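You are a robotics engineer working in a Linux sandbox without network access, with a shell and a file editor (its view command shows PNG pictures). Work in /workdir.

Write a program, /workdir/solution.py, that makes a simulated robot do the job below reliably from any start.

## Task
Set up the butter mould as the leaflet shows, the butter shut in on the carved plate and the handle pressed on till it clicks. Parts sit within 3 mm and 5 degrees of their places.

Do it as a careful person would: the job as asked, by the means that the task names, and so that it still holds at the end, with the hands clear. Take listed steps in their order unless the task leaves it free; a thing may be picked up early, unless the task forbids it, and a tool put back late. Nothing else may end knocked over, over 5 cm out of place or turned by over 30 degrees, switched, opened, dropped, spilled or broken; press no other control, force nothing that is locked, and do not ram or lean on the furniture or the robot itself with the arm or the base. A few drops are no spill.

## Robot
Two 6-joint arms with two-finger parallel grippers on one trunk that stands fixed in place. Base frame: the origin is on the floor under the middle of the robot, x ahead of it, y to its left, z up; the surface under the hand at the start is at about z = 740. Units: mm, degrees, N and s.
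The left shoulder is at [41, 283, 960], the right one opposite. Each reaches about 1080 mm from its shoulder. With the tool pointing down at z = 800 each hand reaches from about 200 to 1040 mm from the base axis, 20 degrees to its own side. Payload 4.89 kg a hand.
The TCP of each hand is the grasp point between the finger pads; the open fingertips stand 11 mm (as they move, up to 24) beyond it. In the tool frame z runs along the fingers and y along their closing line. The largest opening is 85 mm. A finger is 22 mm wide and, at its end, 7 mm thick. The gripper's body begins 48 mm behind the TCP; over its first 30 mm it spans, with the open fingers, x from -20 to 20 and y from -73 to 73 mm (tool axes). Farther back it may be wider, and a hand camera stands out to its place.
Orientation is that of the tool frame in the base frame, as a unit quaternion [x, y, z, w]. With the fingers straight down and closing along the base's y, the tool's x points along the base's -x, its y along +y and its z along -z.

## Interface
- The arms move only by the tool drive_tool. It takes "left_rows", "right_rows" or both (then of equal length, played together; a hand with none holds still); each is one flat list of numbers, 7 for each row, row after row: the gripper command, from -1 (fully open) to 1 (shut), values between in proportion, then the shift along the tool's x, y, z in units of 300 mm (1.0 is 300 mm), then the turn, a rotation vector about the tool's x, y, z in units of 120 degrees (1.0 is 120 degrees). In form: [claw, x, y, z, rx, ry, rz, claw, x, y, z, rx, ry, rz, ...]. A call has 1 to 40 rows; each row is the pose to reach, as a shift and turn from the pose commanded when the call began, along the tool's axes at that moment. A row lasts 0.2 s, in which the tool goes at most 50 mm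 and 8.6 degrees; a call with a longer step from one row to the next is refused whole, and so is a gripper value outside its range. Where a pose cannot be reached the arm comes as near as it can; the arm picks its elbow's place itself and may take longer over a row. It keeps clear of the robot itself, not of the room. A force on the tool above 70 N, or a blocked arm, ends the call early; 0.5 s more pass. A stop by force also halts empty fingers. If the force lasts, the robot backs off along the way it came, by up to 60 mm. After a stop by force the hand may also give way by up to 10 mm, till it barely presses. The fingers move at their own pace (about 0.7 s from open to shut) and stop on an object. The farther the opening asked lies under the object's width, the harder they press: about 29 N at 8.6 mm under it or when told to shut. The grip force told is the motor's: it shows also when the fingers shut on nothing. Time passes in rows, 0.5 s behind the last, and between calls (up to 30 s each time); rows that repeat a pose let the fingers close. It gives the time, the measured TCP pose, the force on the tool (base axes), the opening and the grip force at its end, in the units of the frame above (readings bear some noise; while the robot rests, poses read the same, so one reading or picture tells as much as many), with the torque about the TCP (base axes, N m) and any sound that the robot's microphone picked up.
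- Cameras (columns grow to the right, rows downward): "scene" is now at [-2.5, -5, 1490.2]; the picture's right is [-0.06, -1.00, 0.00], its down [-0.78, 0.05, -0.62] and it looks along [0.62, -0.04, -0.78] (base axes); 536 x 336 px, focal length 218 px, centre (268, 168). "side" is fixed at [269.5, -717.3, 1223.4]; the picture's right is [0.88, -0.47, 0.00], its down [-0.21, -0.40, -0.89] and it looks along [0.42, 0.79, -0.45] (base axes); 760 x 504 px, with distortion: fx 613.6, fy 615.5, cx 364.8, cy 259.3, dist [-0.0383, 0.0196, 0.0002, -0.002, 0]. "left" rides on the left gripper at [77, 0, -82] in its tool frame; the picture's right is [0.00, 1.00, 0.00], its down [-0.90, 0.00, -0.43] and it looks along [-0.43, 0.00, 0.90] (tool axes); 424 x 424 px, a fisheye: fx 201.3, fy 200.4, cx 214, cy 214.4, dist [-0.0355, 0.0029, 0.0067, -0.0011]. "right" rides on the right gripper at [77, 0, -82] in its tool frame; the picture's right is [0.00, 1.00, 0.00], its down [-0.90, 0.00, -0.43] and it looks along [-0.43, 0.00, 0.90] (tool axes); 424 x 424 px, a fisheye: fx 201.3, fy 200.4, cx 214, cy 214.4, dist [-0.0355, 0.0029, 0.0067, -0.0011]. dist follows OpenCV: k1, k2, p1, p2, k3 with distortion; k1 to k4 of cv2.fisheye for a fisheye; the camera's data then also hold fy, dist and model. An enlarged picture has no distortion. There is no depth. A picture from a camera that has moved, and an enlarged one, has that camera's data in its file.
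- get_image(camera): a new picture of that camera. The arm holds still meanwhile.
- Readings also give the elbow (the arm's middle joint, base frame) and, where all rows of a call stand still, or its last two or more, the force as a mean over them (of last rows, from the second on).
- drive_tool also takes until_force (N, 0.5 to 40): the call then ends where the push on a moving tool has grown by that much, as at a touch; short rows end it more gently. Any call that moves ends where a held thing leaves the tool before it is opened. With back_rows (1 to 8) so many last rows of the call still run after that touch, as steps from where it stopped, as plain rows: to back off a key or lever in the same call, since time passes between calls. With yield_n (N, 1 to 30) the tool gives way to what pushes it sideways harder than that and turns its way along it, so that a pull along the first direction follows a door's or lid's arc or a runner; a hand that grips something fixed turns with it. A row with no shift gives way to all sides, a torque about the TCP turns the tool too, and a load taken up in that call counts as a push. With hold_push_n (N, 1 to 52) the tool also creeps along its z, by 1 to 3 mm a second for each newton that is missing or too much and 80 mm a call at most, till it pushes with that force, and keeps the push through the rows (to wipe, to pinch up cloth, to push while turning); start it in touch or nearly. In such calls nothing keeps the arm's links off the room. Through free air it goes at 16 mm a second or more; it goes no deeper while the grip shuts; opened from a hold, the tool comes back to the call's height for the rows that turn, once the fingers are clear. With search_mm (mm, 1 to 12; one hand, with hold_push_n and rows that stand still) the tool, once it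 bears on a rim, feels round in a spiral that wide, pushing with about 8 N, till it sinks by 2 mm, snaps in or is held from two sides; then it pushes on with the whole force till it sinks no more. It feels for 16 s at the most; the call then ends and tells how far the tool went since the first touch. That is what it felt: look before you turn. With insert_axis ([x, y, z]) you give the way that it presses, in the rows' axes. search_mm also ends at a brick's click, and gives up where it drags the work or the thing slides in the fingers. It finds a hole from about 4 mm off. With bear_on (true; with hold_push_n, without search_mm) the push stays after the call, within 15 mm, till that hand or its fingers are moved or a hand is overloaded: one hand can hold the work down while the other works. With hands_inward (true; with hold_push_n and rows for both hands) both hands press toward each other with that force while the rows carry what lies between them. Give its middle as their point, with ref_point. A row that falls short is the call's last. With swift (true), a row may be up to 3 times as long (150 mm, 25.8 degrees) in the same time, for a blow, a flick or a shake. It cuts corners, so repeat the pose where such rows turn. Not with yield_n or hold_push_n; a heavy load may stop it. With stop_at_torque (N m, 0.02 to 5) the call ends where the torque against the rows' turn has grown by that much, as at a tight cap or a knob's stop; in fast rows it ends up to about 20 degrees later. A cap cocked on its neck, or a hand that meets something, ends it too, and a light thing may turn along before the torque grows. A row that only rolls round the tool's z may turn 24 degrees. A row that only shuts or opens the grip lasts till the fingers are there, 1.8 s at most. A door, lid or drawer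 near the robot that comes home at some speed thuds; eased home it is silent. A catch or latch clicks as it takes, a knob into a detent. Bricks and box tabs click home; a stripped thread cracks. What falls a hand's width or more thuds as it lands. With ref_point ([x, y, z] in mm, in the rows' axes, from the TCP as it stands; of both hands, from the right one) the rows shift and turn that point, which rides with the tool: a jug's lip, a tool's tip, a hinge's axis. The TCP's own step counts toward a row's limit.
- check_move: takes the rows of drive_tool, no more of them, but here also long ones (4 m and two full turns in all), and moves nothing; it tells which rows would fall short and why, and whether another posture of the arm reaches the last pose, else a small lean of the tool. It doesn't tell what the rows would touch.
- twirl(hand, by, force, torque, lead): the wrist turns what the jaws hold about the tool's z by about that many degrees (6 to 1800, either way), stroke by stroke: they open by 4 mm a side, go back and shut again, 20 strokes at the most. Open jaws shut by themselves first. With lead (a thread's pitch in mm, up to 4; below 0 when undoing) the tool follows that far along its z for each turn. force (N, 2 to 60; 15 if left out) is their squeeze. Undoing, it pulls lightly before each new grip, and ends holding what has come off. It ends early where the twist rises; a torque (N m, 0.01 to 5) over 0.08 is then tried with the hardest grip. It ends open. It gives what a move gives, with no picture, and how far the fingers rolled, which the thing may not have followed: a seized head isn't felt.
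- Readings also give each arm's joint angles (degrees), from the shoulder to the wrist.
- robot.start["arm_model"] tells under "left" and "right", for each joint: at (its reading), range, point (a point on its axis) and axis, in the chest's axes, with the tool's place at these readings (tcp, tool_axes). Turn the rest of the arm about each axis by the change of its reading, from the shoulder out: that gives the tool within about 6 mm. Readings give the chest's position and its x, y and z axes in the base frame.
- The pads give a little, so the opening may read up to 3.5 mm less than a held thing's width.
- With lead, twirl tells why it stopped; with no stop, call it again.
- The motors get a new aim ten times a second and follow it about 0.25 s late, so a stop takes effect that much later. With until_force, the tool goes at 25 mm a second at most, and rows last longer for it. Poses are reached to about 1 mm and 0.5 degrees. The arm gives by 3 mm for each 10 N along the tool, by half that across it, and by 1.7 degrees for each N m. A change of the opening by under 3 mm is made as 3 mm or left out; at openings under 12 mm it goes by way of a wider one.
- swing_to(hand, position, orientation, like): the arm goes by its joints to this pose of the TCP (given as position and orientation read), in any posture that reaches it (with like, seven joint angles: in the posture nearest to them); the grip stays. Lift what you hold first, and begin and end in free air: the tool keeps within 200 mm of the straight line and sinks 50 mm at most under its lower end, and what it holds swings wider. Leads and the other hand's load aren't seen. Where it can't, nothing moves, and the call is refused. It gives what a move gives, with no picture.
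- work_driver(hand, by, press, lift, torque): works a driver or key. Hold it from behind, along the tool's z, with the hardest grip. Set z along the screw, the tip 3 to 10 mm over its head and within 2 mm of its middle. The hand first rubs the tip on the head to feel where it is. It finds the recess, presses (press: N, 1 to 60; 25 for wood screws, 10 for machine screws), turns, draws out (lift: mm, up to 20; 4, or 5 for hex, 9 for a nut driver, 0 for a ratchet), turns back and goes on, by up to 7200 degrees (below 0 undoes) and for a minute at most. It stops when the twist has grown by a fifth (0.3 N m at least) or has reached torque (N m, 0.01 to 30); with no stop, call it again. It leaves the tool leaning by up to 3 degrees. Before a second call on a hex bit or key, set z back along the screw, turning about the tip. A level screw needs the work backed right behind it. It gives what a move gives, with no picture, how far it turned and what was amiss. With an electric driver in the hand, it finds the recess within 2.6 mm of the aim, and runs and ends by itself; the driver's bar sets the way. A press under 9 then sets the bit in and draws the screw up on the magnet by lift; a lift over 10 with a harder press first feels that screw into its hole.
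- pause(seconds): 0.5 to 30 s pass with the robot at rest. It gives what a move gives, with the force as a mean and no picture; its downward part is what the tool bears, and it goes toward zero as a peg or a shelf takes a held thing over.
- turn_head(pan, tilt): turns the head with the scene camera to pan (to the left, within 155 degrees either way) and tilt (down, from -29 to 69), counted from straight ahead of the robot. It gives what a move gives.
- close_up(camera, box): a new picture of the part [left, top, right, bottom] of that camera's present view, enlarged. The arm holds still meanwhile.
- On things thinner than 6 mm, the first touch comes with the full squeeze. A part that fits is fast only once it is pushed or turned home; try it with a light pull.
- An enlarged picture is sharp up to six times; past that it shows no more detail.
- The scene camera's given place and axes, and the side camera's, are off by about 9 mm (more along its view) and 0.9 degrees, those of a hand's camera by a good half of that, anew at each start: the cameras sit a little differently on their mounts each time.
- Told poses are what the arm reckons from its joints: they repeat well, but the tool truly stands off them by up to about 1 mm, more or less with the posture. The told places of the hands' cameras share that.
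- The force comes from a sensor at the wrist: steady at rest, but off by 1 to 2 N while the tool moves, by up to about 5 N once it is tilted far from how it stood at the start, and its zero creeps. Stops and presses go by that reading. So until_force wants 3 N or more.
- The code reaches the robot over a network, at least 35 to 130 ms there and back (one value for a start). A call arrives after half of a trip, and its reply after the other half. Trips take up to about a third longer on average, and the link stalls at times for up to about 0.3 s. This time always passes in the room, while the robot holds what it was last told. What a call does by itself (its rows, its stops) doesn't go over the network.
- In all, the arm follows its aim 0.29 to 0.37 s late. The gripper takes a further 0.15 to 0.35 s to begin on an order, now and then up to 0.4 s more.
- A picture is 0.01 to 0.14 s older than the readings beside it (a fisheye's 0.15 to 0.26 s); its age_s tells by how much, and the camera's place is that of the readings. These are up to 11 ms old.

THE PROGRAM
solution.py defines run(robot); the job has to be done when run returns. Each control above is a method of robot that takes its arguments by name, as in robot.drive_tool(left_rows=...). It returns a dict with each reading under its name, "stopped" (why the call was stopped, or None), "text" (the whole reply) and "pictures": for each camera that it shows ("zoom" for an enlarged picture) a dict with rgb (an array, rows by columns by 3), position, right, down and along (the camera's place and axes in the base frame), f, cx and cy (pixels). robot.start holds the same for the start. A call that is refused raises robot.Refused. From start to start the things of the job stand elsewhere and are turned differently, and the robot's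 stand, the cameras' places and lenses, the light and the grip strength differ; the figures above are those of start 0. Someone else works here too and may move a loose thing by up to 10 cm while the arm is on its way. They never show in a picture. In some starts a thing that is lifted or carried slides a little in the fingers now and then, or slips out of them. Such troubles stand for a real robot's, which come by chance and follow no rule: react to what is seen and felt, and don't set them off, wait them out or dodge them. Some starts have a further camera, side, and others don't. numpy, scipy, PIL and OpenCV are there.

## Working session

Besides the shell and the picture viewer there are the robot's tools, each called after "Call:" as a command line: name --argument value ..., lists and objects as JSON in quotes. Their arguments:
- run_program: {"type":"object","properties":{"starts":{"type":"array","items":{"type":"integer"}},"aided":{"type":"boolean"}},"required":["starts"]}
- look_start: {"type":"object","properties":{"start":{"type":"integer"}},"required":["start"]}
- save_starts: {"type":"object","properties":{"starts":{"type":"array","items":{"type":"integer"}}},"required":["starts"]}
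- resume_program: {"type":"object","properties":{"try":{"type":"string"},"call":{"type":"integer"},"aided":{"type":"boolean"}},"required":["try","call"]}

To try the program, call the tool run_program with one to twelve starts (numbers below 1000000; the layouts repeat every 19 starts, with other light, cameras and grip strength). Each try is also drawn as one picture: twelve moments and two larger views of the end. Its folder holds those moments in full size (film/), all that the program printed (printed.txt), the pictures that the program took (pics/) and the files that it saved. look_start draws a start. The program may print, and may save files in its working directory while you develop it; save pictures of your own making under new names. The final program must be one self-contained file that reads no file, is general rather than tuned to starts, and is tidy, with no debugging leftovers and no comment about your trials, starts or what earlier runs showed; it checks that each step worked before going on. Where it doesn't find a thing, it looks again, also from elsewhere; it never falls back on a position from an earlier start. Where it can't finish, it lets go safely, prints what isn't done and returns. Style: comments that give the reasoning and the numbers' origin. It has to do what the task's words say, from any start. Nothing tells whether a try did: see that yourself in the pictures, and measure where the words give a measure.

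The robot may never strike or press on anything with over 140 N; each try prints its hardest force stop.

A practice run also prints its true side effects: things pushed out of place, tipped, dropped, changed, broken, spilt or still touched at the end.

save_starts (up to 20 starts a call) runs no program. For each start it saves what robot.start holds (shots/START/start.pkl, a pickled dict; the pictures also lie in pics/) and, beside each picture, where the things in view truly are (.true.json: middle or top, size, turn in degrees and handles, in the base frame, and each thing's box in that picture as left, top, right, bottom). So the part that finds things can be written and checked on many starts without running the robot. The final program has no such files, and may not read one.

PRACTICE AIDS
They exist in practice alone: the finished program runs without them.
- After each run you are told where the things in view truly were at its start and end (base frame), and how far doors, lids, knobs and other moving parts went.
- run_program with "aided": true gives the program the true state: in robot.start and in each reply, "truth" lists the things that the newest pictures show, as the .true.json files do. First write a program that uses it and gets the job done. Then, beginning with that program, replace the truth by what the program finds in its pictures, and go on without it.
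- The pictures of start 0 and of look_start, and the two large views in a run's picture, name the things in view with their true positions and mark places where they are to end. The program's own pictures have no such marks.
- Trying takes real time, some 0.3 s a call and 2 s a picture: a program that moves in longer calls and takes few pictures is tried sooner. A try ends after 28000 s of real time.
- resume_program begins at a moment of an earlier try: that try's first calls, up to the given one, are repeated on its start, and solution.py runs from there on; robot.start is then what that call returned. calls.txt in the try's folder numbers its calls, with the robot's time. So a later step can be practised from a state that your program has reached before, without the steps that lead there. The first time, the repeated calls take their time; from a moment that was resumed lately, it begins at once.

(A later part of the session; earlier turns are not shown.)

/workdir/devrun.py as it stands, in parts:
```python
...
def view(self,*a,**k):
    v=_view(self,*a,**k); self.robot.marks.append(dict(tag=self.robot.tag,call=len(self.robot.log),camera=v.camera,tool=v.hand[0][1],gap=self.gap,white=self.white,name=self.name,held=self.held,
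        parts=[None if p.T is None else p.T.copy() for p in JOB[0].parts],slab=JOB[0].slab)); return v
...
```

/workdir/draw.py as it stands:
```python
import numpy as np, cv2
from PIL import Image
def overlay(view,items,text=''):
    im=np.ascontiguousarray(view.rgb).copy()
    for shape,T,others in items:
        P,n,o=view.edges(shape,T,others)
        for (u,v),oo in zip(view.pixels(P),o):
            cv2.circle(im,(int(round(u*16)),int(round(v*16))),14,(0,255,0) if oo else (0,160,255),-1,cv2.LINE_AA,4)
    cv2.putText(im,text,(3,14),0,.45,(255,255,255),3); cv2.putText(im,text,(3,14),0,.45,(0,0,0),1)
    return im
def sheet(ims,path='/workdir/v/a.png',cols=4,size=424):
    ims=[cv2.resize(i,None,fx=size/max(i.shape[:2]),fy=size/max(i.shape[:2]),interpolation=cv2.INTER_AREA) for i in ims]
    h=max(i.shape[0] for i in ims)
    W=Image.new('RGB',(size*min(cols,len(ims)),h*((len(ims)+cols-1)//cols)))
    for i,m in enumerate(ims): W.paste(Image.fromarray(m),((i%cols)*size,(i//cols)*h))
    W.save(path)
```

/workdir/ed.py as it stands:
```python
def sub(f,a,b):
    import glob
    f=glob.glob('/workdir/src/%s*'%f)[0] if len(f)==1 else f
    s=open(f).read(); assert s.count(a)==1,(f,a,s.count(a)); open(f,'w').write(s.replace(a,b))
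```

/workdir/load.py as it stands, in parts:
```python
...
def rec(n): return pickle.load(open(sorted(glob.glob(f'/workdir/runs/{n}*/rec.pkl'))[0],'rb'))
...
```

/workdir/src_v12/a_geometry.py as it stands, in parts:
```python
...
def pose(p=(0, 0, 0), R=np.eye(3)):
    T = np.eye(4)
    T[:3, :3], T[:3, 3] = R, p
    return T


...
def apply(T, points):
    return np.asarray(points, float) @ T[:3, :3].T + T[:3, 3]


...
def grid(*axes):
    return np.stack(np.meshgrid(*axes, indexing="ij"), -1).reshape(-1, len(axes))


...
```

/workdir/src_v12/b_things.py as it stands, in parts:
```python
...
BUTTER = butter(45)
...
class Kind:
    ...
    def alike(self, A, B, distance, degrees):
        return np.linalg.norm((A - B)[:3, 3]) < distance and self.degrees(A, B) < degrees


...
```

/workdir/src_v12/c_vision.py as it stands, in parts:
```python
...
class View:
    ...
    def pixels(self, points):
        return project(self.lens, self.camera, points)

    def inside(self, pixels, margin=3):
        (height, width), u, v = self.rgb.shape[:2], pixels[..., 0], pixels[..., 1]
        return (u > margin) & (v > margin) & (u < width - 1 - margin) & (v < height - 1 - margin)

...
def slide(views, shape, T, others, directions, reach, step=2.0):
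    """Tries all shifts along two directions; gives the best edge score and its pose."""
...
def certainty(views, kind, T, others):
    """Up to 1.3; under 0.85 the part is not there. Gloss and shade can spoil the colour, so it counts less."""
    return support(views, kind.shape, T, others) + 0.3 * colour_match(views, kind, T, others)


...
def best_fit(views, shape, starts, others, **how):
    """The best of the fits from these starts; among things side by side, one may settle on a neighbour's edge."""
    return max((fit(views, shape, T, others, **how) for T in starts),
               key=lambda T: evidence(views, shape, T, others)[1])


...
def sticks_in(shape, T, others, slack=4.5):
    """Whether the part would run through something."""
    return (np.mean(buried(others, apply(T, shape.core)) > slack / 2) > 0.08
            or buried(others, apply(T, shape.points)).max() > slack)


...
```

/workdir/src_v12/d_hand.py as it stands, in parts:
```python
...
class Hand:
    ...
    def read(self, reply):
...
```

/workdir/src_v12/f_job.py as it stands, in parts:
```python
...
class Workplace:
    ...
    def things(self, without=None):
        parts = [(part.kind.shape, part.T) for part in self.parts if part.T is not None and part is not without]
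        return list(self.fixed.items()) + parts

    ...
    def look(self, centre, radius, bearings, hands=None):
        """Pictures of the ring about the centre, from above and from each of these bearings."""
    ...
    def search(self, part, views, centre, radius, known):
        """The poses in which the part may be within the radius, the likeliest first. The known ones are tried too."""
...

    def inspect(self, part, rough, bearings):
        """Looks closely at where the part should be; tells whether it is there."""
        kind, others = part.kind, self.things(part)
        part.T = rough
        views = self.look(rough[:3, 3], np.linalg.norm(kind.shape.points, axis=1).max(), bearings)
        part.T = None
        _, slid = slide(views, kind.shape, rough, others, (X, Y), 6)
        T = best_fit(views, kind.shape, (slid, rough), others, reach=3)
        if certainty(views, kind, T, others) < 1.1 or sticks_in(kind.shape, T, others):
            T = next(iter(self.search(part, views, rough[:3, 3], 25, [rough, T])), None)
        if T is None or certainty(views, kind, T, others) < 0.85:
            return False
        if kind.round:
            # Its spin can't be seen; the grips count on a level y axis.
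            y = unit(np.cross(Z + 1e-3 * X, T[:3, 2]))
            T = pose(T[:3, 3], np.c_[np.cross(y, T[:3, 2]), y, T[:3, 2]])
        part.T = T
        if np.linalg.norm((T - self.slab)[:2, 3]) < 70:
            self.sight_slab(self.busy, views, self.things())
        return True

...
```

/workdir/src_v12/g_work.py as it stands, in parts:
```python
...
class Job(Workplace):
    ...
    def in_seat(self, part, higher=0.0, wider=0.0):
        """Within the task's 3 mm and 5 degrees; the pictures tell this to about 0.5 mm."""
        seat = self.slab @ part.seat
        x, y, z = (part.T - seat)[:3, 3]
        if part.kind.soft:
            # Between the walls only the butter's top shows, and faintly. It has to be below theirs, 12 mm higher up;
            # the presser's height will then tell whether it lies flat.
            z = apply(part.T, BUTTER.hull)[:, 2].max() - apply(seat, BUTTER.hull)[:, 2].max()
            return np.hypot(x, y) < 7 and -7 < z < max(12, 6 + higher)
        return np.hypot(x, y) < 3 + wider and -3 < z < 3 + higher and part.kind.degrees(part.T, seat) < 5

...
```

```bash
cd /workdir && PYTHONPATH=. python3 - <<'EOF'
from ed import sub
sub('f','''    def inspect(self, part, rough, bearings):
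        """Looks closely at where the part should be; tells whether it is there."""
        kind, others = part.kind, self.things(part)
        part.T = rough
        views = self.look(rough[:3, 3], np.linalg.norm(kind.shape.points, axis=1).max(), bearings)
        part.T = None
        _, slid = slide(views, kind.shape, rough, others, (X, Y), 6)
        T = best_fit(views, kind.shape, (slid, rough), others, reach=3)
        if certainty(views, kind, T, others) < 1.1 or sticks_in(kind.shape, T, others):
            T = next(iter(self.search(part, views, rough[:3, 3], 25, [rough, T])), None)
        if T is None or certainty(views, kind, T, others) < 0.85:
            return False
''','''    def fit_near(self, part, views, rough):
        """The part's likeliest pose within 25 mm of the rough one, or None."""
        kind, others, seat = part.kind, self.things(part), self.slab @ part.seat
        if kind.soft and kind.alike(rough, seat, 15, 15):
            # Down between the walls the butter's edges are too faint to tell a tilt, so it is first tried level.
            starts = [seat @ pose(shift) for shift in grid((-1, 1), (-1, 1), (0,))]
            T = best_fit(views, kind.shape, starts, others, freedom=(1, 1, 0.2, 0.2, 0.2, 1), reach=2)
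            if certainty(views, kind, T, others) >= 0.85:
                return T
        _, slid = slide(views, kind.shape, rough, others, (X, Y), 6)
        T = best_fit(views, kind.shape, (slid, rough), others, reach=3)
        if certainty(views, kind, T, others) >= 1.1 and not sticks_in(kind.shape, T, others):
            return T
        return next(iter(self.search(part, views, rough[:3, 3], 25, [rough, T])), None)

    def inspect(self, part, rough, bearings):
        """Looks closely at where the part should be; tells whether it is there."""
        kind, others = part.kind, self.things(part)
        part.T = rough
        views = self.look(rough[:3, 3], np.linalg.norm(kind.shape.points, axis=1).max(), bearings)
        part.T = None
        T = self.fit_near(part, views, rough)
        if T is None or certainty(views, kind, T, others) < 0.85:
            return False
        # The corner of a part that has been moved half out of the pictures is too little to tell how it lies.
        if np.mean([view.inside(view.pixels(apply(T, kind.shape.points))) for view in views]) < 0.8:
            return False
''')
sub('g','''            # Between the walls only the butter's top shows, and faintly. It has to be below theirs, 12 mm higher up;
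            # the presser's height will then tell whether it lies flat.
            z = apply(part.T, BUTTER.hull)[:, 2].max() - apply(seat, BUTTER.hull)[:, 2].max()
            return np.hypot(x, y) < 7 and -7 < z < max(12, 6 + higher)
''','''            # Between the walls only the butter's top shows, and faintly. Caught on one of them, its middle would be
            # over 20 mm too high; whether it lies quite flat, the presser's height will tell.
            return np.hypot(x, y) < 7 and -7 < z < max(15, 6 + higher)
''')
EOF
cat devrun.py | head -120; cat build.py
```

```text
def eul(T): return np.r_[T[:3,3],Rotation.from_matrix(T[:3,:3]).as_euler('xyz',degrees=True)]
def fmt(T): return 'None' if T is None else '['+' '.join('%.1f'%v for v in eul(T))+']'
np.set_printoptions(precision=2,suppress=True,linewidth=200)
import time, traceback
_view=Hand.view
def view(self,*a,**k):
    v=_view(self,*a,**k); self.robot.marks.append(dict(tag=self.robot.tag,call=len(self.robot.log),camera=v.camera,tool=v.hand[0][1],gap=self.gap,white=self.white,name=self.name,held=self.held,
        parts=[None if p.T is None else p.T.copy() for p in JOB[0].parts],slab=JOB[0].slab)); return v
Hand.view=view
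JOB=[]; LAST={}
def _log(job,*a):
    r=job.robot
    with open('log.txt','a') as f: print('%3d %5.0f'%(len(r.log),r.clock),*a,file=f)
def _wrap(name,after=None):
    f=getattr(Job,name)
    def g(self,*a,**k):
        old=self.robot.tag; self.robot.tag=old+'/'+name; t=time.process_time(); LAST.clear() if name in('inspect','sight_load','sight_slab') else 0
        try:
            out=f(self,*a,**k)
            if after: _log(self,name,after(self,out,*a),'cpu %.0f'%(time.process_time()-t))
            return out
        except Trouble as e:
            _log(self,name,'TROUBLE',e,_last()); NT[0]+=1
            if NT[0]>LIMIT: raise Enough()
            raise
        finally: self.robot.tag=old
    setattr(Job,name,g)
def _spy(name):
    f=globals()[name]
    def g(*a,**k):
        out=f(*a,**k); LAST[name[:3]]=round(float(out),2); return out
    globals()[name]=g
_spy('support'); _spy('colour_match')
_cm=colour_match
def colour_match(views,kind,T,others=()):
    LAST['_']=(views,kind,T,others); return _cm(views,kind,T,others)
def _last():
    d=dict(LAST)
    if '_' in d:
        views,kind,T,o=d.pop('_'); P=apply(T,kind.shape.core); c=[]
        for v in views:
            Q=P[v.shows(P,o)]
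            if len(Q): c+=list(np.log(sample(blur(v.rgb.astype(np.float32),1),v.pixels(Q)[None])[0]/v.white+.01))
        if c:
            c=np.array(c); d['rgb']=' '.join('%.2f'%x for x in np.percentile(np.c_[c[:,0]-c[:,1],c[:,2]-c[:,1],c[:,1]],[15,85],axis=0).T.ravel())
    return d
class Enough(Exception): pass
NT=[0]; LIMIT=5
def _rel(j,p): 
    if p.T is None: return 'None'
    e=inv(j.slab@p.seat)@p.T
    return 'seat'+fmt(e) if np.linalg.norm(e[:2,3])<25 else fmt(p.T)
_wrap('calibrate',lambda j,o,h:f'{h.name} {o} {fmt(inv(h.told_mount)@h.mount)} slab {fmt(j.slab)} white {h.white}')
def _stock(j,o):
    j.robot.marks.append(dict(tag='state',slab=j.slab,fixed=[j.fixed[BOARD],j.fixed[LEAFLET]]))
    return f'board {fmt(inv(j.slab)@j.fixed[BOARD])} leaflet {fmt(inv(j.slab)@j.fixed[LEAFLET])} '+' '.join(p.kind.name+fmt(p.T) for p in j.parts if p.kind not in(LONG_SIDE,SHORT_END))
_wrap('take_stock',_stock)
_wrap('inspect',lambda j,o,p,*a:f'{p.kind.name} {o} {_rel(j,p)} {_last()}')
_wrap('find'); _wrap('search',lambda j,o,p,*a:p.kind.name+' '.join(fmt(T) for T in o[:3])); _wrap('follow_slab',lambda j,o:fmt(j.slab))
_wrap('shove',lambda j,o,p:fmt(p.T))
_wrap('plan',lambda j,t,p:t and f'{t.hand.name} seat={t.to_seat} up={t.up} roll={t.roll} w={t.width} open={t.opening} lean={angle(t.pick[:3,2],-Z):.0f} yaw={yaw_of(t.pick):.0f} held={fmt(t.held)}')
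_wrap('pick_up',lambda j,o,p,t:f'gap {t.hand.gap} {t.hand.squeeze} N')
_wrap('sight_load',lambda j,o,h,*a:f'held {fmt(h.held)} {_rel(j,h.load)} {_last()} F {h.reply[h.name+"_force"][2]} sq {h.squeeze}')
_wrap('sight_slab',lambda j,o,h,*a:f'{fmt(inv(h.slab)@j.slab)} {_last()}' )
_wrap('insert',lambda *a:''); _wrap('set_down',lambda *a:''); _wrap('recover',lambda *a:''); _wrap('press',lambda j,*a:j.clicked)
_wrap('astray',lambda j,o:[p.kind.name for p in o]+[_rel(j,p) for p in j.parts if p.done])
_wrap('square_up',lambda j,o:f'{j.busy.name}')
_wrap('centre_butter',lambda j,o:f'{j.busy.name} slab {fmt(j.slab)}')
_init=Job.__init__
def init(self,robot): JOB[:]=[self]; _init(self,robot)
Job.__init__=init
_run=run
def run(robot):
    import harness
    robot=harness.Rec(robot); robot.tag=''
    try: (globals().get('job') or _run)(robot)
    except Enough: print('ENOUGH')
    except Exception: print(traceback.format_exc())
    robot.save()
import sys,glob
extra=sys.argv[1:]
s=''.join(open(f).read() for f in sorted(glob.glob('/workdir/src/*.py')))
if extra: s+="\nimport sys; sys.path.insert(0,'/workdir')\n"+''.join(open(f).read() for f in extra)
open('/workdir/solution.py','w').write(s)
```

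```bash
cd /workdir && grep -n "butter\|plan\|pick_up\|sight_load\|set_down\|recover" runs/068_start3026/log.txt | sed -n 1,200p | awk -F: '$1>60' | cut -c1-260 | head -60; cat runs/068_start3026/printed.txt; cat calls.py
```

```text
66:172   360 plan left seat=True up=[0. 0. 1.] roll=0 w=10 open=34 lean=0 yaw=-90 held=[-0.0 0.0 29.9 180.0 0.0 0.0] cpu 0
67:178   373 sight_load held [0.1 0.1 30.1 -180.0 0.1 -0.2] [880.7 300.7 811.0 0.1 0.0 90.2] {'col': 0.82, 'sup': 0.94, 'rgb': '0.36 0.43 -0.47 -0.25 -1.98 -0.72'} F -0.5 sq 23.8 cpu 1
68:178   373 pick_up gap 9.9 23.8 N cpu 1
69:180   378 sight_load held [-0.1 0.2 30.3 179.9 0.1 -0.1] seat[0.6 0.2 78.0 -0.2 -0.5 179.8] {'col': 0.48, 'sup': 0.98, 'rgb': '0.11 0.43 -0.49 -0.11 -1.05 -0.53'} F -0.2 sq 23.8 cpu 1
71:183   381 sight_load held [-0.2 0.2 30.3 179.8 0.1 -0.0] seat[0.4 -0.6 62.4 0.2 -0.1 -179.8] {'col': 0.34, 'sup': 0.98, 'rgb': '0.12 0.42 -0.48 -0.11 -1.01 -0.53'} F -0.6 sq 23.7 cpu 1
73:187   388 sight_load held [-0.1 0.3 30.3 179.9 0.2 -0.1] seat[0.6 0.0 -0.1 0.3 -0.2 -179.8] {'col': 0.37, 'sup': 0.97, 'rgb': '0.14 0.42 -0.47 -0.13 -0.98 -0.54'} F 4.5 sq 24.0 cpu 1
80:205   422 search butter[947.1 -132.8 763.6 28.4 0.6 89.4] cpu 14
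81:205   422 inspect butter True [947.1 -132.8 763.6 28.4 0.6 89.4] {'sup': 0.83, 'col': 0.84, 'rgb': '0.05 0.09 -0.50 -0.27 -0.04 0.18'} cpu 15
82:206   422 plan right seat=False up=[-0.01  0.48  0.88] roll=0 w=53 open=77 lean=10 yaw=-90 held=[0.0 -0.0 16.2 -143.0 -6.0 0.0] cpu 7
85:216   464 pick_up TROUBLE the butter slipped out of the fingers {'sup': 1.0, 'col': 0.99, 'rgb': '0.05 0.09 -0.52 -0.37 -0.15 0.20'}
86:218   467 recover  cpu 0
87:226   487 search butter[949.5 -138.8 761.8 -154.6 -0.1 90.7] cpu 15
88:232   511 inspect butter True [949.1 -138.5 763.0 -153.1 0.1 90.6] {'sup': 0.95, 'col': 0.94, 'rgb': '0.05 0.08 -0.46 -0.32 -0.02 0.12'} cpu 1
89:233   511 plan right seat=False up=[-0.   -0.45 -0.89] roll=0 w=53 open=77 lean=12 yaw=-89 held=[0.0 0.0 18.2 37.0 -6.0 0.0] cpu 4
90:241   531 sight_load held [0.3 0.7 20.3 36.6 -8.1 -0.5] [950.2 -138.5 789.6 -154.0 3.0 90.4] {'col': 0.79, 'sup': 0.87, 'rgb': '0.07 0.18 -0.63 -0.41 -1.06 0.09'} F -2.0 sq 2.5 cpu 1
91:241   531 pick_up gap 51.3 2.5 N cpu 1
92:244   540 sight_load held [0.2 0.8 20.4 36.3 -8.3 -0.6] [535.4 -131.3 788.7 -153.5 0.1 179.6] {'col': 0.98, 'sup': 0.9, 'rgb': '0.08 0.11 -0.53 -0.42 -0.30 0.03'} F -2.2 sq 2.6 cpu 1
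93:247   546 set_down  cpu 3
94:253   558 search butter[531.9 -140.4 756.8 -2.1 1.8 -0.2] cpu 14
95:259   585 inspect butter True [531.9 -139.7 756.2 -1.8 0.7 0.3] {'sup': 0.83, 'col': 0.91, 'rgb': '0.07 0.09 -0.53 -0.40 -0.01 0.15'} cpu 1
96:260   585 plan right seat=True up=[0. 0. 1.] roll=0 w=45 open=69 lean=2 yaw=0 held=[-0.0 0.0 23.7 180.0 0.0 180.0] cpu 1
97:268   600 sight_load held [-0.3 0.2 25.3 -179.4 2.0 -179.7] [531.5 -138.7 784.4 -0.9 -1.2 0.1] {'col': 0.94, 'sup': 1.0, 'rgb': '0.05 0.07 -0.46 -0.31 -0.14 0.02'} F -1.6 sq 3.1 cpu 1
98:268   600 pick_up gap 43.7 3.1 N cpu 1
99:270   606 sight_load held [-0.2 0.3 25.4 -179.3 2.4 -179.7] seat[-1.1 0.3 69.2 0.2 -0.2 -180.0] {'col': 0.79, 'sup': 0.98, 'rgb': '0.09 0.17 -0.56 -0.45 -0.79 -0.02'} F -0.9 sq 2.5 cpu 1
101:273   609 sight_load held [-0.2 0.3 25.3 -179.1 2.3 -179.8] seat[0.8 -0.1 52.1 0.4 -0.1 -179.8] {'col': 0.78, 'sup': 1.0, 'rgb': '0.08 0.18 -0.54 -0.43 -0.88 0.03'} F -0.6 sq 2.5 cpu 1
103:277   614 sight_load held [-0.1 0.3 25.2 -178.8 2.1 -179.8] seat[0.5 -0.3 28.2 0.1 -0.0 -179.8] {'col': 0.71, 'sup': 1.0, 'rgb': '0.08 0.21 -0.54 -0.23 -1.05 -0.04'} F -0.6 sq 2.5 cpu 1
107:287   633 inspect butter True seat[2.2 4.3 1.1 0.2 0.1 -179.9] {'sup': 0.71} cpu 1
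111:299   664 plan right seat=True up=[0. 0. 1.] roll=0 w=46 open=70 lean=1 yaw=74 held=[-0.0 -0.0 13.6 180.0 0.0 0.0] cpu 6
112:305   675 sight_load held [0.6 0.3 14.8 -180.0 -0.7 0.3] [852.6 -35.4 798.9 0.1 -0.1 -105.6] {'col': 0.97, 'sup': 0.96, 'rgb': '0.15 0.23 -0.38 -0.30 -1.03 -0.19'} F -0.3 sq 21.7 cpu 0
113:305   675 pick_up gap 46.5 21.7 N cpu 1
114:307   678 sight_load held [0.7 0.3 14.8 179.9 -0.6 0.5] seat[-0.5 0.7 34.3 0.1 0.1 180.0] {'col': 0.99, 'sup': 0.9, 'rgb': '0.16 0.29 -0.43 -0.32 -1.26 -0.28'} F -0.5 sq 22.7 cpu 1
116:310   681 sight_load held [0.6 0.3 14.8 179.7 -0.7 0.4] seat[-0.4 0.2 18.1 -0.1 0.2 -179.9] {'col': 0.99, 'sup': 0.94, 'rgb': '0.16 0.28 -0.42 -0.32 -1.13 -0.20'} F -0.2 sq 21.9 cpu 1
118:314   686 sight_load held [0.3 0.3 15.2 179.8 -0.8 0.3] seat[0.7 -0.4 1.7 0.0 0.3 -179.8] {'col': 1.0, 'sup': 0.96, 'rgb': '0.16 0.28 -0.42 -0.31 -1.18 -0.19'} F 0.7 sq 22.2 cpu 1
125:327   714 plan left seat=True up=[0. 0. 1.] roll=0 w=38 open=62 lean=0 yaw=-5 held=[0.0 0.0 14.5 180.0 0.0 0.0] cpu 2
126:333   726 sight_load held [0.2 0.2 14.2 -179.9 0.0 -0.0] [855.3 131.6 803.9 0.1 0.2 175.1] {'col': 0.52, 'sup': 0.98, 'rgb': '0.17 0.43 -0.42 -0.15 -0.95 -0.50'} F -0.1 sq 19.4 cpu 1
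127:333   726 pick_up gap 37.5 19.4 N cpu 1
128:335   730 sight_load held [0.3 0.2 14.2 -179.8 0.1 -0.0] seat[0.1 1.4 38.6 0.4 -0.3 179.9] {'col': 0.67, 'sup': 0.94, 'rgb': '0.18 0.40 -0.47 -0.16 -0.81 -0.58'} F -0.1 sq 19.0 cpu 1
130:338   733 sight_load held [0.3 0.2 14.3 -179.8 0.1 -0.0] seat[0.1 0.4 21.9 -0.2 0.0 -179.9] {'col': 0.58, 'sup': 0.96, 'rgb': '0.17 0.39 -0.47 -0.16 -0.74 -0.50'} F 0.3 sq 19.8 cpu 0
132:342   738 sight_load held [0.4 0.2 14.1 -179.8 0.2 -0.0] seat[0.2 0.2 1.0 -0.2 -0.1 -179.9] {'col': 0.62, 'sup': 0.88, 'rgb': '0.18 0.40 -0.48 -0.16 -0.85 -0.63'} F 1.3 sq 19.0 cpu 1
141:366   790 centre_butter left slab [735.3 100.0 779.0 -0.0 0.0 0.1] cpu 0
Looking again, as the long side slipped out of the fingers.
Looking again, as the butter slipped out of the fingers.
The mould is set up and the handle has clicked.
# calls.py run first last
exec(open('load.py').read())
r=rec(sys.argv[1])
for i in range(int(sys.argv[2]),int(sys.argv[3])+1):
    name,kw,rep=r['log'][i-1]
    hs=[h for h in('left','right') if h+'_rows' in kw or kw.get('camera')==h] or ['left','right']
    if name in('drive_tool','pause'):
        for h in hs:
            T=pose(rep[h+'_position'],Rotation.from_quat(rep[h+'_orientation']).as_matrix()); l,y=lean_and_yaw(T[:3,:3])
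            print(i,name,'%.1f'%rep['clock'],h,len(kw.get(h+'_rows',[]))//7,{k:v for k,v in kw.items() if 'rows' not in k},T[:3,3],np.degrees(l[:2]),round(y),'F',rep[h+'_force'],'T',rep[h+'_torque'],rep[h+'_finger_gap'],rep[h+'_finger_force'],rep['stopped'] or '')
    else: print(i,name)
```

```bash
cd /workdir && python3 calls.py 068_start3026 206 245 | cut -c1-260; grep -l "w=53" runs/0*/log.txt | while read f; do echo $f; grep -A3 "w=53" $f | grep -v sight_slab | cut -c1-200; done
```

```text
206 check_move
207 drive_tool 450.2 right 22 {} [ 937.6 -139.5  903.4] [ 6.02 -7.97] -75 F [-0.3, 0.6, -0.6] T [-0.07, -0.05, 0.01] 77.3 0.2 
208 drive_tool 452.5 right 8 {} [ 936.9 -138.6  828.9] [ 5.17 -8.93] -90 F [0.2, 0.7, 0.2] T [-0.12, 0.03, 0.04] 77.3 0.2 
209 close_up
210 drive_tool 456.0 right 13 {'until_force': 8} [ 945.4 -134.1  779.4] [ 5.58 -8.85] -90 F [-0.3, 0.5, 0.0] T [-0.06, -0.04, 0.03] 77.3 0.0 
211 drive_tool 457.2 right 1 {} [ 945.4 -134.1  779.4] [ 5.58 -8.85] -90 F [-0.3, 0.8, 0.2] T [-0.1, -0.05, 0.03] 56.4 0.1 
212 drive_tool 458.8 right 1 {} [ 945.3 -134.1  779.4] [ 5.58 -8.85] -90 F [-0.1, 0.7, -0.1] T [-0.07, 0.04, 0.04] 53.1 0.1 
213 drive_tool 460.3 right 1 {} [ 945.4 -134.1  779.4] [ 5.59 -8.85] -90 F [-0.5, 0.4, 0.6] T [-0.09, -0.1, 0.01] 49.9 21.2 
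214 drive_tool 461.1 right 6 {} [ 945.3 -134.3  788.3] [ 5.59 -8.85] -90 F [0.1, 0.2, -1.3] T [-0.03, 0.0, 0.02] 51.3 6.0 stopped in row 2 (right hand): the held thing left the tool; the commanded pose is now the measured one
215 drive_tool 462.2 right 5 {} [ 945.5 -134.5  808.8] [ 5.59 -8.85] -90 F [0.3, 0.4, -1.2] T [-0.05, 0.02, 0.03] 54.7 2.3 stopped in row 4 (right hand): the held thing left the tool; the commanded pose is now the measured one
216 drive_tool 463.7 right 4 {} [ 945.6 -134.5  808.7] [ 5.59 -8.85] -90 F [0.2, 0.4, -1.0] T [-0.05, 0.01, 0.02] 50.8 0.1 
217 drive_tool 465.0 right 1 {} [ 945.6 -134.5  808.7] [ 5.59 -8.85] -90 F [0.2, 0.1, -0.8] T [-0.02, 0.01, 0.02] 64.9 0.1 
218 drive_tool 466.6 right 4 {} [ 937.6 -139.2  858.5] [ 5.59 -8.85] -90 F [0.6, 0.3, -1.2] T [-0.03, 0.03, 0.01] 64.9 0.0 
219 drive_tool 472.5 right 25 {} [ 449.9 -399.6 1099.9] [ 0.11 -0.11] 0 F [0.7, 0.0, -0.4] T [0.0, 0.07, 0.04] 64.9 0.1 
220 drive_tool 476.6 left 17 {} [ 904.5   34.1 1011.4] [-29.09  -7.7 ] -75 F [-0.5, -0.1, -0.1] T [0.06, -0.07, 0.0] 85.1 0.1 
221 close_up
222 drive_tool 481.0 left 17 {} [ 450.5  400.4 1099.5] [ 0.11 -0.11] 0 F [0.9, -0.3, 0.4] T [0.05, 0.12, 0.0] 85.1 0.0 
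223 drive_tool 484.7 right 15 {} [ 884.1 -132.5  990.6] [  0.13 -15.06] 0 F [0.2, -0.4, -0.2] T [0.03, 0.02, 0.04] 85.1 0.0 
224 close_up
225 drive_tool 486.9 right 7 {} [ 891.9 -158.5  991.9] [  6.12 -13.83] 25 F [-0.7, 0.4, -0.8] T [-0.05, -0.1, -0.01] 85.1 0.0 
226 close_up
227 drive_tool 505.7 right 13 {} [ 879.3 -106.2  927.5] [-12.46 -26.92] -25 F [-0.5, -1.5, 0.3] T [0.22, -0.06, 0.18] 85.1 0.1 
228 close_up
229 drive_tool 508.1 right 8 {} [ 872.6 -138.4  927.7] [  0.12 -29.91] 0 F [-0.1, 0.1, -0.8] T [-0.03, -0.04, 0.07] 85.1 0.0 
230 close_up
231 drive_tool 510.8 right 9 {} [ 915.  -154.2  951.6] [  6.51 -13.52] 25 F [-0.5, 0.4, -0.8] T [-0.06, -0.1, 0.02] 85.1 0.1 
232 close_up
233 check_move
234 drive_tool 521.5 right 24 {} [ 936.9 -145.6  829.8] [ 6.11 -9.84] -89 F [-0.3, 0.3, -0.8] T [-0.06, -0.09, 0.03] 77.3 0.1 
235 close_up
236 drive_tool 525.0 right 13 {'until_force': 8} [ 945.6 -140.6  779.8] [  5.56 -10.41] -89 F [-0.2, 0.3, -0.1] T [-0.05, -0.07, 0.05] 77.3 0.0 
237 drive_tool 526.5 right 1 {} [ 945.5 -140.6  779.9] [  5.43 -10.52] -89 F [-0.1, 0.0, -0.3] T [0.0, -0.05, 0.03] 56.4 0.1 
238 drive_tool 528.0 right 1 {} [ 945.6 -140.6  779.9] [  5.43 -10.52] -89 F [-0.1, 0.0, -0.6] T [0.0, -0.04, 0.03] 53.1 0.1 
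239 drive_tool 529.5 right 1 {} [ 945.6 -140.6  779.9] [  5.43 -10.52] -89 F [0.1, 0.2, -0.5] T [-0.05, -0.08, -0.01] 51.5 2.4 
240 drive_tool 531.4 right 6 {} [ 945.8 -140.6  809.3] [  5.43 -10.52] -89 F [-0.1, 0.4, -2.0] T [-0.04, -0.03, 0.01] 51.3 2.5 
241 close_up
242 check_move
243 drive_tool 540.1 right 26 {} [ 538.5 -135.6  808.4] [9.77 8.25] 0 F [0.3, 1.3, -2.2] T [-0.17, 0.02, 0.04] 51.3 2.6 
244 close_up
245 drive_tool 543.3 right 9 {'until_force': 4} [ 538.7 -134.7  786.9] [9.32 8.13] 0 F [-0.8, 1.6, -1.6] T [-0.22, -0.16, 0.02] 51.3 1.9 
runs/037_start84/log.txt
209   400 plan right seat=True up=[0. 0. 1.] roll=0 w=45 open=69 lean=0 yaw=53 held=[-0.0 0.0 23.7 180.0 0.0 180.0] cpu 2
216   412 sight_load held [-0.1 0.2 24.4 -180.0 -0.1 -179.9] [827.8 -104.0 799.0 -0.0 0.2 52.7] {'col': 1.0, 'sup': 1.0, 'rgb': '0.08 0.10 -0.54 -0.45 -0.36 -0.16'} F -1.5 sq 2.9 cpu 1
216   412 pick_up gap 43.5 2.9 N cpu 1
218   418    FORCED DROP butter 11 [685.7 -50.2 873.4 -0.1 -0.1 89.8]
runs/038_start81/log.txt
184   360 plan right seat=False up=[0.   0.48 0.88] roll=0 w=53 open=77 lean=11 yaw=-90 held=[0.0 -0.0 16.2 -143.0 -6.0 0.0] cpu 8
192   385 sight_load held [-1.0 0.6 18.4 -142.9 -8.5 -0.4] [949.3 -132.6 791.4 28.4 2.3 89.3] {'col': 0.81, 'sup': 0.9, 'rgb': '0.05 0.18 -0.59 -0.40 -0.98 0.22'} F -1.8 sq 3.1 cpu 1
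192   385 pick_up gap 51.1 3.1 N cpu 1
195   394 sight_load held [-1.1 0.7 18.7 -142.9 -8.8 -0.7] [534.9 -127.6 788.1 28.3 -0.0 -180.0] {'col': 0.99, 'sup': 0.9, 'rgb': '0.07 0.11 -0.55 -0.43 -0.31 -0.06'} F -0.2 sq 3.6 cpu 1
runs/038_start84/log.txt
185   361 plan right seat=True up=[0. 0. 1.] roll=0 w=45 open=69 lean=0 yaw=53 held=[-0.0 0.0 23.7 180.0 0.0 180.0] cpu 3
192   375 sight_load held [0.2 0.2 24.3 -179.7 0.2 -179.9] [828.0 -104.0 799.2 -0.1 0.1 52.6] {'col': 1.0, 'sup': 1.0, 'rgb': '0.07 0.10 -0.54 -0.44 -0.23 -0.04'} F -1.6 sq 3.6 cpu 1
192   375 pick_up gap 43.5 3.6 N cpu 1
194   380 sight_load held [0.2 0.3 24.3 -179.6 0.2 -180.0] seat[-0.3 -0.3 68.5 0.2 0.0 0.2] {'col': 0.81, 'sup': 0.98, 'rgb': '0.08 0.17 -0.54 -0.44 -0.68 0.10'} F -1.4 sq 2.8 cpu 1
runs/039_start100/log.txt
272   577 plan right seat=False up=[0.   0.47 0.88] roll=0 w=53 open=77 lean=11 yaw=-90 held=[0.0 -0.0 16.2 -143.0 -6.0 0.0] cpu 6
280   600 sight_load held [-0.8 0.3 18.2 -142.1 -8.5 0.1] [949.6 -133.3 792.2 29.2 2.2 88.5] {'col': 0.8, 'sup': 0.98, 'rgb': '0.07 0.17 -0.62 -0.41 -0.95 0.12'} F -1.2 sq 2.7 cpu 1
280   600 pick_up gap 51.4 2.7 N cpu 1
283   608 sight_load held [-0.8 0.2 18.4 -142.5 -8.9 0.1] [534.6 -130.6 788.1 28.0 0.3 -179.9] {'col': 0.99, 'sup': 1.0, 'rgb': '0.08 0.11 -0.55 -0.43 -0.37 -0.04'} F -1.6 sq 2.8 cpu 1
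runs/039_start103/log.txt
185   361 plan right seat=True up=[0. 0. 1.] roll=0 w=45 open=69 lean=0 yaw=53 held=[-0.0 0.0 23.7 180.0 0.0 180.0] cpu 2
192   374 sight_load held [-0.4 0.1 23.9 180.0 -0.3 -179.8] [828.2 -103.7 798.5 0.2 0.3 52.5] {'col': 1.0, 'sup': 1.0, 'rgb': '0.08 0.11 -0.53 -0.45 -0.28 -0.10'} F -1.2 sq 3.1 cpu 1
192   374 pick_up gap 43.2 3.1 N cpu 1
194   379 sight_load held [-0.4 0.1 23.8 179.9 -0.2 -179.8] seat[0.2 0.0 68.3 -0.0 -0.0 -0.1] {'col': 0.77, 'sup': 1.0, 'rgb': '0.08 0.19 -0.53 -0.43 -0.75 0.07'} F -0.8 sq 3.4 cpu 1
runs/058_start2079/log.txt
185   352 plan right seat=True up=[0. 0. 1.] roll=0 w=45 open=69 lean=0 yaw=53 held=[-0.0 0.0 23.7 180.0 0.0 180.0] cpu 3
193   369 sight_load held [-0.2 0.1 24.4 -179.9 0.4 -179.9] [828.1 -104.3 797.4 0.0 -0.3 52.7] {'col': 1.0, 'sup': 1.0, 'rgb': '0.08 0.11 -0.52 -0.42 -0.35 -0.19'} F -2.5 sq 2.9 cpu 1
193   369 pick_up gap 43.7 2.9 N cpu 1
195   374 sight_load held [-0.1 0.1 24.3 -180.0 0.2 -180.0] seat[-0.1 -0.1 68.0 0.2 0.2 -0.3] {'col': 0.77, 'sup': 0.98, 'rgb': '0.02 0.18 -0.52 -0.42 -0.67 0.10'} F -1.8 sq 2.9 cpu 1
runs/059_start2190/log.txt
184   347 plan right seat=False up=[0.   0.47 0.88] roll=0 w=53 open=77 lean=11 yaw=-90 held=[0.0 -0.0 18.2 -143.0 -6.0 0.0] cpu 6
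   [192] stopped in row 3 (right hand): the held thing left the tool
192   370 pick_up TROUBLE the butter slipped out of the fingers {'sup': 1.0, 'col': 0.99, 'rgb': '0.04 0.08 -0.51 -0.36 -0.22 0.10'}
194   373 recover  cpu 0
--
209   408 plan right seat=False up=[ 0.01 -0.43 -0.9 ] roll=0 w=53 open=77 lean=11 yaw=-91 held=[0.0 0.0 18.2 37.0 0.0 0.0] cpu 4
218   431 sight_load held [-0.2 0.6 19.8 38.0 -2.5 0.1] [950.9 -132.9 793.6 -153.2 2.0 88.7] {'col': 0.77, 'sup': 0.91, 'rgb': '0.03 0.18 -0.58 -0.40 -1.04 0.12'} F -1.7 sq 3.3 cpu 1
218   431 pick_up gap 51.3 3.3 N cpu 1
221   439 sight_load held [-0.3 0.6 20.2 37.4 -2.5 0.1] [533.4 -128.6 787.3 -154.9 -0.6 -178.7] {'col': 0.97, 'sup': 0.94, 'rgb': '0.07 0.12 -0.54 -0.40 -0.45 -0.09'} F -0.7 sq 2.3 cpu 1
runs/068_start3026/log.txt
206   422 plan right seat=False up=[-0.01  0.48  0.88] roll=0 w=53 open=77 lean=10 yaw=-90 held=[0.0 -0.0 16.2 -143.0 -6.0 0.0] cpu 7
   [214] stopped in row 2 (right hand): the held thing left the tool
   [215] stopped in row 4 (right hand): the held thing left the tool
216   464 pick_up TROUBLE the butter slipped out of the fingers {'sup': 1.0, 'col': 0.99, 'rgb': '0.05 0.09 -0.52 -0.37 -0.15 0.20'}
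--
233   511 plan right seat=False up=[-0.   -0.45 -0.89] roll=0 w=53 open=77 lean=12 yaw=-89 held=[0.0 0.0 18.2 37.0 -6.0 0.0] cpu 4
241   531 sight_load held [0.3 0.7 20.3 36.6 -8.1 -0.5] [950.2 -138.5 789.6 -154.0 3.0 90.4] {'col': 0.79, 'sup': 0.87, 'rgb': '0.07 0.18 -0.63 -0.41 -1.06 0.09'} F -2.0 sq 2.5 cpu 1
241   531 pick_up gap 51.3 2.5 N cpu 1
244   540 sight_load held [0.2 0.8 20.4 36.3 -8.3 -0.6] [535.4 -131.3 788.7 -153.5 0.1 179.6] {'col': 0.98, 'sup': 0.9, 'rgb': '0.08 0.11 -0.53 -0.42 -0.30 0.03'} F -2.2 sq 2.6 cpu 1
runs/068_start3029/log.txt
185   368 plan right seat=True up=[0. 0. 1.] roll=0 w=45 open=69 lean=0 yaw=53 held=[0.0 0.0 23.7 180.0 0.0 0.0] cpu 4
193   385 sight_load held [0.4 0.1 24.1 179.9 0.2 0.2] [828.3 -104.9 799.0 0.1 0.0 -127.2] {'col': 0.9, 'sup': 1.0, 'rgb': '0.08 0.11 -0.53 -0.40 -0.32 -0.09'} F -1.0 sq 3.6 cpu 1
193   385 pick_up gap 43.2 3.6 N cpu 1
195   390 sight_load held [0.5 0.1 24.2 179.7 -0.0 0.2] seat[0.1 -0.9 68.4 0.0 0.3 179.9] {'col': 0.77, 'sup': 0.96, 'rgb': '0.08 0.18 -0.53 -0.44 -0.83 0.02'} F -0.7 sq 4.0 cpu 0
```

```bash
cd /workdir && python3 calls.py 059_start2190 186 194 | cut -c1-260; python3 calls.py 059_start2190 212 219 | cut -c1-260;  python3 calls.py 039_start100 275 281 | cut -c1-260; python3 calls.py 038_start81 187 193 | cut -c1-260; cat runs/062_start3007/printed.txt; ls runs/062_start3007; grep -n "drive_tool" runs/062_start3007/calls.txt | sed -n 120,135p | cut -c1-200
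```

```text
186 drive_tool 361.2 right 8 {} [ 937.7 -139.   832.6] [ 6.06 -9.36] -90 F [-0.4, 0.2, 0.5] T [-0.01, -0.02, 0.02] 77.1 0.0 
187 close_up
188 drive_tool 364.7 right 13 {'until_force': 8} [ 946.1 -134.7  784. ] [ 5.98 -8.94] -90 F [-1.3, 0.1, 1.0] T [-0.01, -0.15, -0.01] 77.1 0.0 
189 drive_tool 366.0 right 1 {} [ 946.1 -134.7  784. ] [ 5.98 -8.94] -90 F [-0.9, 0.0, 1.1] T [0.01, -0.1, 0.0] 56.2 0.0 
190 drive_tool 367.6 right 1 {} [ 946.  -134.7  784.1] [ 5.98 -8.94] -90 F [-1.0, 0.2, 1.0] T [-0.01, -0.06, 0.0] 53.2 0.6 
191 drive_tool 369.2 right 1 {} [ 946.1 -134.8  784.9] [ 5.9  -9.02] -90 F [0.2, 0.2, 2.9] T [-0.04, -0.08, 0.01] 51.7 3.2 
192 drive_tool 370.2 right 6 {} [ 945.7 -134.8  808.8] [ 5.98 -8.94] -90 F [-1.1, -0.9, -0.9] T [0.14, -0.18, 0.0] 50.5 0.1 stopped in row 3 (right hand): the held thing left the tool; the commanded pose is now the measured one
193 drive_tool 371.8 right 1 {} [ 945.8 -134.9  808.8] [ 5.98 -8.94] -90 F [-0.8, -0.9, -0.6] T [0.14, -0.14, 0.0] 64.2 0.1 
194 drive_tool 373.3 right 4 {} [ 938.  -140.   857.8] [ 5.98 -8.94] -90 F [-0.7, -0.2, 0.3] T [0.02, -0.09, -0.01] 64.2 0.2 
212 close_up
213 drive_tool 424.4 right 13 {'until_force': 8} [ 945.9 -132.9  782.7] [  0.16 -11.28] -91 F [-0.8, 0.5, 0.0] T [-0.07, -0.11, -0.01] 77.1 0.1 
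214 drive_tool 425.9 right 1 {} [ 945.9 -132.9  782.7] [  0.16 -11.28] -91 F [-0.7, 0.3, 0.4] T [-0.04, -0.08, -0.01] 56.2 0.1 
215 drive_tool 427.5 right 1 {} [ 945.9 -132.9  782.7] [  0.16 -11.28] -91 F [-0.5, 0.6, 0.4] T [-0.07, -0.05, -0.01] 53.2 0.1 
216 drive_tool 429.0 right 1 {} [ 946.  -133.   782.9] [  0.16 -11.44] -91 F [-0.8, 0.4, 0.8] T [-0.08, -0.13, -0.01] 51.3 3.2 
217 drive_tool 431.0 right 6 {} [ 946.5 -132.8  812.9] [  0.16 -11.28] -91 F [0.2, 0.2, -1.7] T [-0.04, 0.03, 0.0] 51.3 3.3 
218 close_up
219 check_move
275 close_up
276 drive_tool 595.5 right 13 {'until_force': 8} [ 946.8 -134.5  780.7] [ 5.76 -8.85] -90 F [0.0, 0.5, 0.7] T [-0.05, 0.03, 0.02] 77.3 0.0 
277 drive_tool 596.8 right 1 {} [ 946.8 -134.7  780.7] [ 5.97 -8.79] -90 F [0.5, 0.3, 0.6] T [-0.02, 0.11, 0.04] 55.3 0.0 
278 drive_tool 598.0 right 1 {} [ 946.9 -134.7  780.7] [ 6.05 -8.87] -90 F [0.7, 0.3, 0.6] T [-0.03, 0.09, 0.04] 51.4 2.8 
279 drive_tool 599.9 right 6 {} [ 946.6 -134.4  810.1] [ 5.97 -8.79] -90 F [0.2, -0.2, -1.2] T [0.03, 0.05, 0.02] 51.4 2.7 
280 close_up
281 check_move
187 close_up
188 drive_tool 380.0 right 13 {'until_force': 8} [ 946.  -133.6  779.8] [ 5.98 -8.77] -90 F [-0.1, 0.9, 0.1] T [-0.11, 0.0, 0.01] 77.0 0.0 
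189 drive_tool 381.6 right 1 {} [ 946.  -133.7  779.8] [ 5.98 -8.77] -90 F [-0.1, 0.6, 0.1] T [-0.08, 0.01, 0.0] 55.1 0.2 
190 drive_tool 382.9 right 1 {} [ 946.  -133.7  779.8] [ 5.98 -8.78] -90 F [0.0, 0.5, 0.3] T [-0.08, 0.05, 0.01] 51.1 3.8 
191 drive_tool 384.8 right 6 {} [ 945.9 -133.6  809.5] [ 5.9 -8.7] -90 F [-0.9, 0.2, -1.8] T [-0.02, -0.12, -0.01] 51.1 3.1 
192 close_up
193 check_move
Looking again, as the butter slipped out of the fingers.
The mould is set up and the handle has clicked.
calls.txt
film
film.png
pics
printed.txt
solution.py
231:231 459.3 s drive_tool
232:232 463.1 s drive_tool
234:234 467.1 s drive_tool
236:236 471.0 s drive_tool
238:238 473.8 s drive_tool
240:240 478.4 s drive_tool
241:241 479.8 s drive_tool
242:242 481.1 s drive_tool
243:243 482.7 s drive_tool
244:244 487.8 s drive_tool
246:246 491.7 s drive_tool
248:248 500.4 s drive_tool
250:250 504.7 s drive_tool
252:252 508.4 s drive_tool
253:253 509.9 s drive_tool
254:254 511.9 s drive_tool
```

```bash
cd /workdir && python3 - <<'EOF'
exec(open('load.py').read())
r=rec('068_start3026')
for i in (211,212,213,214,215,216,239):
    name,kw,rep=r['log'][i-1]
    print(i,'claw',(1-kw['right_rows'][0])*42.5); print(rep['text'][:900]); print()
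EOF
```

```text
211 claw 56.5
clock: 457.2
left_position: [449.2, 398.8, 1101.0]
left_orientation: [0.0, 1.0, 0.002, -0.001]
left_force: [0.4, 0.3, 0.7]
left_mean force: [0.34, -0.06, 0.57]
left_torque: [-0.04, 0.05, 0.0]
left_finger_gap: 85.1
left_finger_force: 0.0
left_joint angles: [-16.9, -17.1, 0.0, 110.5, 93.4, 90.2, -16.9]
left_elbow: [-56.7, 377.0, 1366.1]
right_position: [945.4, -134.1, 779.4]
right_orientation: [0.706, 0.703, 0.089, 0.02]
right_force: [-0.3, 0.8, 0.2]
right_mean force: [-0.18, 0.51, -0.09]
right_torque: [-0.1, -0.05, 0.03]
right_finger_gap: 56.4
right_finger_force: 0.1
right_joint angles: [8.5, 70.5, 0.0, 34.4, 114.5, 85.7, 99.0]
right_elbow: [455.2, -354.1, 1102.0]
right joints allow a turn about the tool's z of: [70.0, -270.0]
chest position: [0.2, 0.0, 960.0]
chest axes: [[1.0, 0.0, 0.0], [0.0, 1.0, 0.0], [0.0, 0.0, 1.0]]
head pan, tilt: [10.6, 44.1]

212 claw 53.699999999999996
clock: 458.8
left_position: [449.2, 398.8, 1101.0]
left_orientation: [0.0, 1.0, 0.002, -0.001]
left_force: [-0.1, -0.2, 0.6]
left_mean force: [0.34, -0.07, 0.51]
left_torque: [0.02, -0.01, 0.0]
left_finger_gap: 85.1
left_finger_force: 0.1
left_joint angles: [-16.9, -17.1, 0.0, 110.5, 93.4, 90.2, -16.9]
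left_elbow: [-56.7, 377.0, 1366.1]
right_position: [945.3, -134.1, 779.4]
right_orientation: [0.706, 0.703, 0.089, 0.02]
right_force: [-0.1, 0.7, -0.1]
right_mean force: [-0.39, 0.51, -0.11]
right_torque: [-0.07, 0.04, 0.04]
right_finger_gap: 53.1
right_finger_force: 0.1
right_joint angles: [8.5, 70.5, 0.0, 34.5, 114.5, 85.7, 99.0]
right_elbow: [455.2, -354.1, 1102.0]
right joints allow a turn about the tool's z of: [70.0, -270.0]
chest position: [0.2, 0.0, 960.0]
chest axes: [[1.0, 0.0, 0.0], [0.0, 1.0, 0.0], [0.0, 0.0, 1.0]]
head pan, tilt: [10.6, 44.1]

213 claw 50.4
clock: 460.3
left_position: [449.2, 398.8, 1101.0]
left_orientation: [0.0, 1.0, 0.002, -0.001]
left_force: [0.2, 0.2, 0.9]
left_mean force: [0.32, -0.07, 0.48]
left_torque: [-0.03, 0.03, 0.0]
left_finger_gap: 85.1
left_finger_force: 0.0
left_joint angles: [-16.9, -17.1, 0.0, 110.5, 93.4, 90.2, -16.9]
left_elbow: [-56.7, 377.0, 1366.1]
right_position: [945.4, -134.1, 779.4]
right_orientation: [0.705, 0.703, 0.089, 0.02]
right_force: [-0.5, 0.4, 0.6]
right_mean force: [-0.26, 0.52, 0.04]
right_torque: [-0.09, -0.1, 0.01]
right_finger_gap: 49.9
right_finger_force: 21.2
right_joint angles: [8.5, 70.5, 0.0, 34.5, 114.5, 85.7, 99.0]
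right_elbow: [455.2, -354.1, 1102.0]
right joints allow a turn about the tool's z of: [70.0, -270.0]
chest position: [0.2, 0.0, 960.0]
chest axes: [[1.0, 0.0, 0.0], [0.0, 1.0, 0.0], [0.0, 0.0, 1.0]]
head pan, tilt: [10.6, 44.1]

214 claw 50.4
clock: 461.1
left_position: [449.2, 398.8, 1101.0]
left_orientation: [0.0, 1.0, 0.002, -0.001]
left_force: [0.5, 0.4, 0.6]
left_torque: [-0.05, 0.06, 0.0]
left_finger_gap: 85.1
left_finger_force: 0.0
left_joint angles: [-16.9, -17.1, 0.0, 110.5, 93.4, 90.2, -16.9]
left_elbow: [-56.7, 377.0, 1366.1]
right_position: [945.3, -134.3, 788.3]
right_orientation: [0.705, 0.703, 0.089, 0.02]
right_force: [0.1, 0.2, -1.3]
right_torque: [-0.03, 0.0, 0.02]
right_finger_gap: 51.3
right_finger_force: 6.0
right_joint angles: [8.5, 69.9, 0.0, 34.3, 113.7, 85.8, 99.0]
right_elbow: [454.0, -354.0, 1106.1]
right joints allow a turn about the tool's z of: [70.0, -270.0]
chest position: [0.2, 0.0, 960.0]
chest axes: [[1.0, 0.0, 0.0], [0.0, 1.0, 0.0], [0.0, 0.0, 1.0]]
head pan, tilt: [10.6, 44.1]
stopped in row 2 (right hand): the held thing left the tool; the commanded pose is now the measured one

215 claw 50.4
clock: 462.2
left_position: [449.2, 398.8, 1101.0]
left_orientation: [0.0, 1.0, 0.002, -0.001]
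left_force: [0.3, 0.2, 0.6]
left_mean force: [0.36, -0.08, 0.51]
left_torque: [-0.04, 0.04, 0.0]
left_finger_gap: 85.1
left_finger_force: 0.1
left_joint angles: [-16.9, -17.1, 0.0, 110.5, 93.4, 90.2, -16.9]
left_elbow: [-56.7, 377.0, 1366.1]
right_position: [945.5, -134.5, 808.8]
right_orientation: [0.705, 0.703, 0.089, 0.02]
right_force: [0.3, 0.4, -1.2]
right_mean force: [-0.14, 0.33, -0.92]
right_torque: [-0.05, 0.02, 0.03]
right_finger_gap: 54.7
right_finger_force: 2.3
right_joint angles: [8.5, 68.7, 0.0, 33.6, 112.0, 85.8, 99.0]
right_elbow: [451.0, -355.0, 1113.9]
right joints allow a turn about the tool's z of: [70.0, -270.0]
chest position: [0.2, 0.0, 960.0]
chest axes: [[1.0, 0.0, 0.0], [0.0, 1.0, 0.0], [0.0, 0.0, 1.0]]
head pan, tilt: [10.6, 44.1]
stopped in row 4 (right hand): the he

216 claw 50.4
clock: 463.7
left_position: [449.2, 398.8, 1101.0]
left_orientation: [0.0, 1.0, 0.002, -0.001]
left_force: [0.3, 0.0, 0.3]
left_mean force: [0.34, -0.09, 0.55]
left_torque: [0.0, 0.04, -0.01]
left_finger_gap: 85.1
left_finger_force: 0.1
left_joint angles: [-16.9, -17.1, 0.0, 110.5, 93.4, 90.2, -16.9]
left_elbow: [-56.7, 377.0, 1366.1]
right_position: [945.6, -134.5, 808.7]
right_orientation: [0.705, 0.703, 0.089, 0.02]
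right_force: [0.2, 0.4, -1.0]
right_mean force: [0.15, 0.13, -0.95]
right_torque: [-0.05, 0.01, 0.02]
right_finger_gap: 50.8
right_finger_force: 0.1
right_joint angles: [8.5, 68.7, 0.0, 33.6, 112.0, 85.8, 99.0]
right_elbow: [451.0, -355.0, 1113.9]
right joints allow a turn about the tool's z of: [70.0, -270.0]
chest position: [0.2, 0.0, 960.0]
chest axes: [[1.0, 0.0, 0.0], [0.0, 1.0, 0.0], [0.0, 0.0, 1.0]]
head pan, tilt: [10.6, 44.1]

239 claw 50.4
clock: 529.5
left_position: [450.7, 400.6, 1099.5]
left_orientation: [0.0, 1.0, 0.001, 0.001]
left_force: [-0.1, 0.1, 0.2]
left_mean force: [0.14, 0.14, 0.54]
left_torque: [-0.01, -0.04, 0.0]
left_finger_gap: 85.1
left_finger_force: 0.0
left_joint angles: [-17.1, -17.0, 0.0, 110.7, 93.9, 90.1, -17.1]
left_elbow: [-57.1, 376.9, 1366.1]
right_position: [945.6, -140.6, 779.9]
right_orientation: [0.698, 0.708, 0.098, 0.032]
right_force: [0.1, 0.2, -0.5]
right_mean force: [0.09, 0.16, -0.32]
right_torque: [-0.05, -0.08, -0.01]
right_finger_gap: 51.5
right_finger_force: 2.4
right_joint angles: [8.2, 69.0, 0.0, 38.0, 118.2, 86.1, 97.8]
right_elbow: [452.1, -356.9, 1112.1]
right joints allow a turn about the tool's z of: [70.0, -270.0]
chest position: [0.2, 0.0, 960.0]
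chest axes: [[1.0, 0.0, 0.0], [0.0, 1.0, 0.0], [0.0, 0.0, 1.0]]
head pan, tilt: [10.6, 44.1]
```

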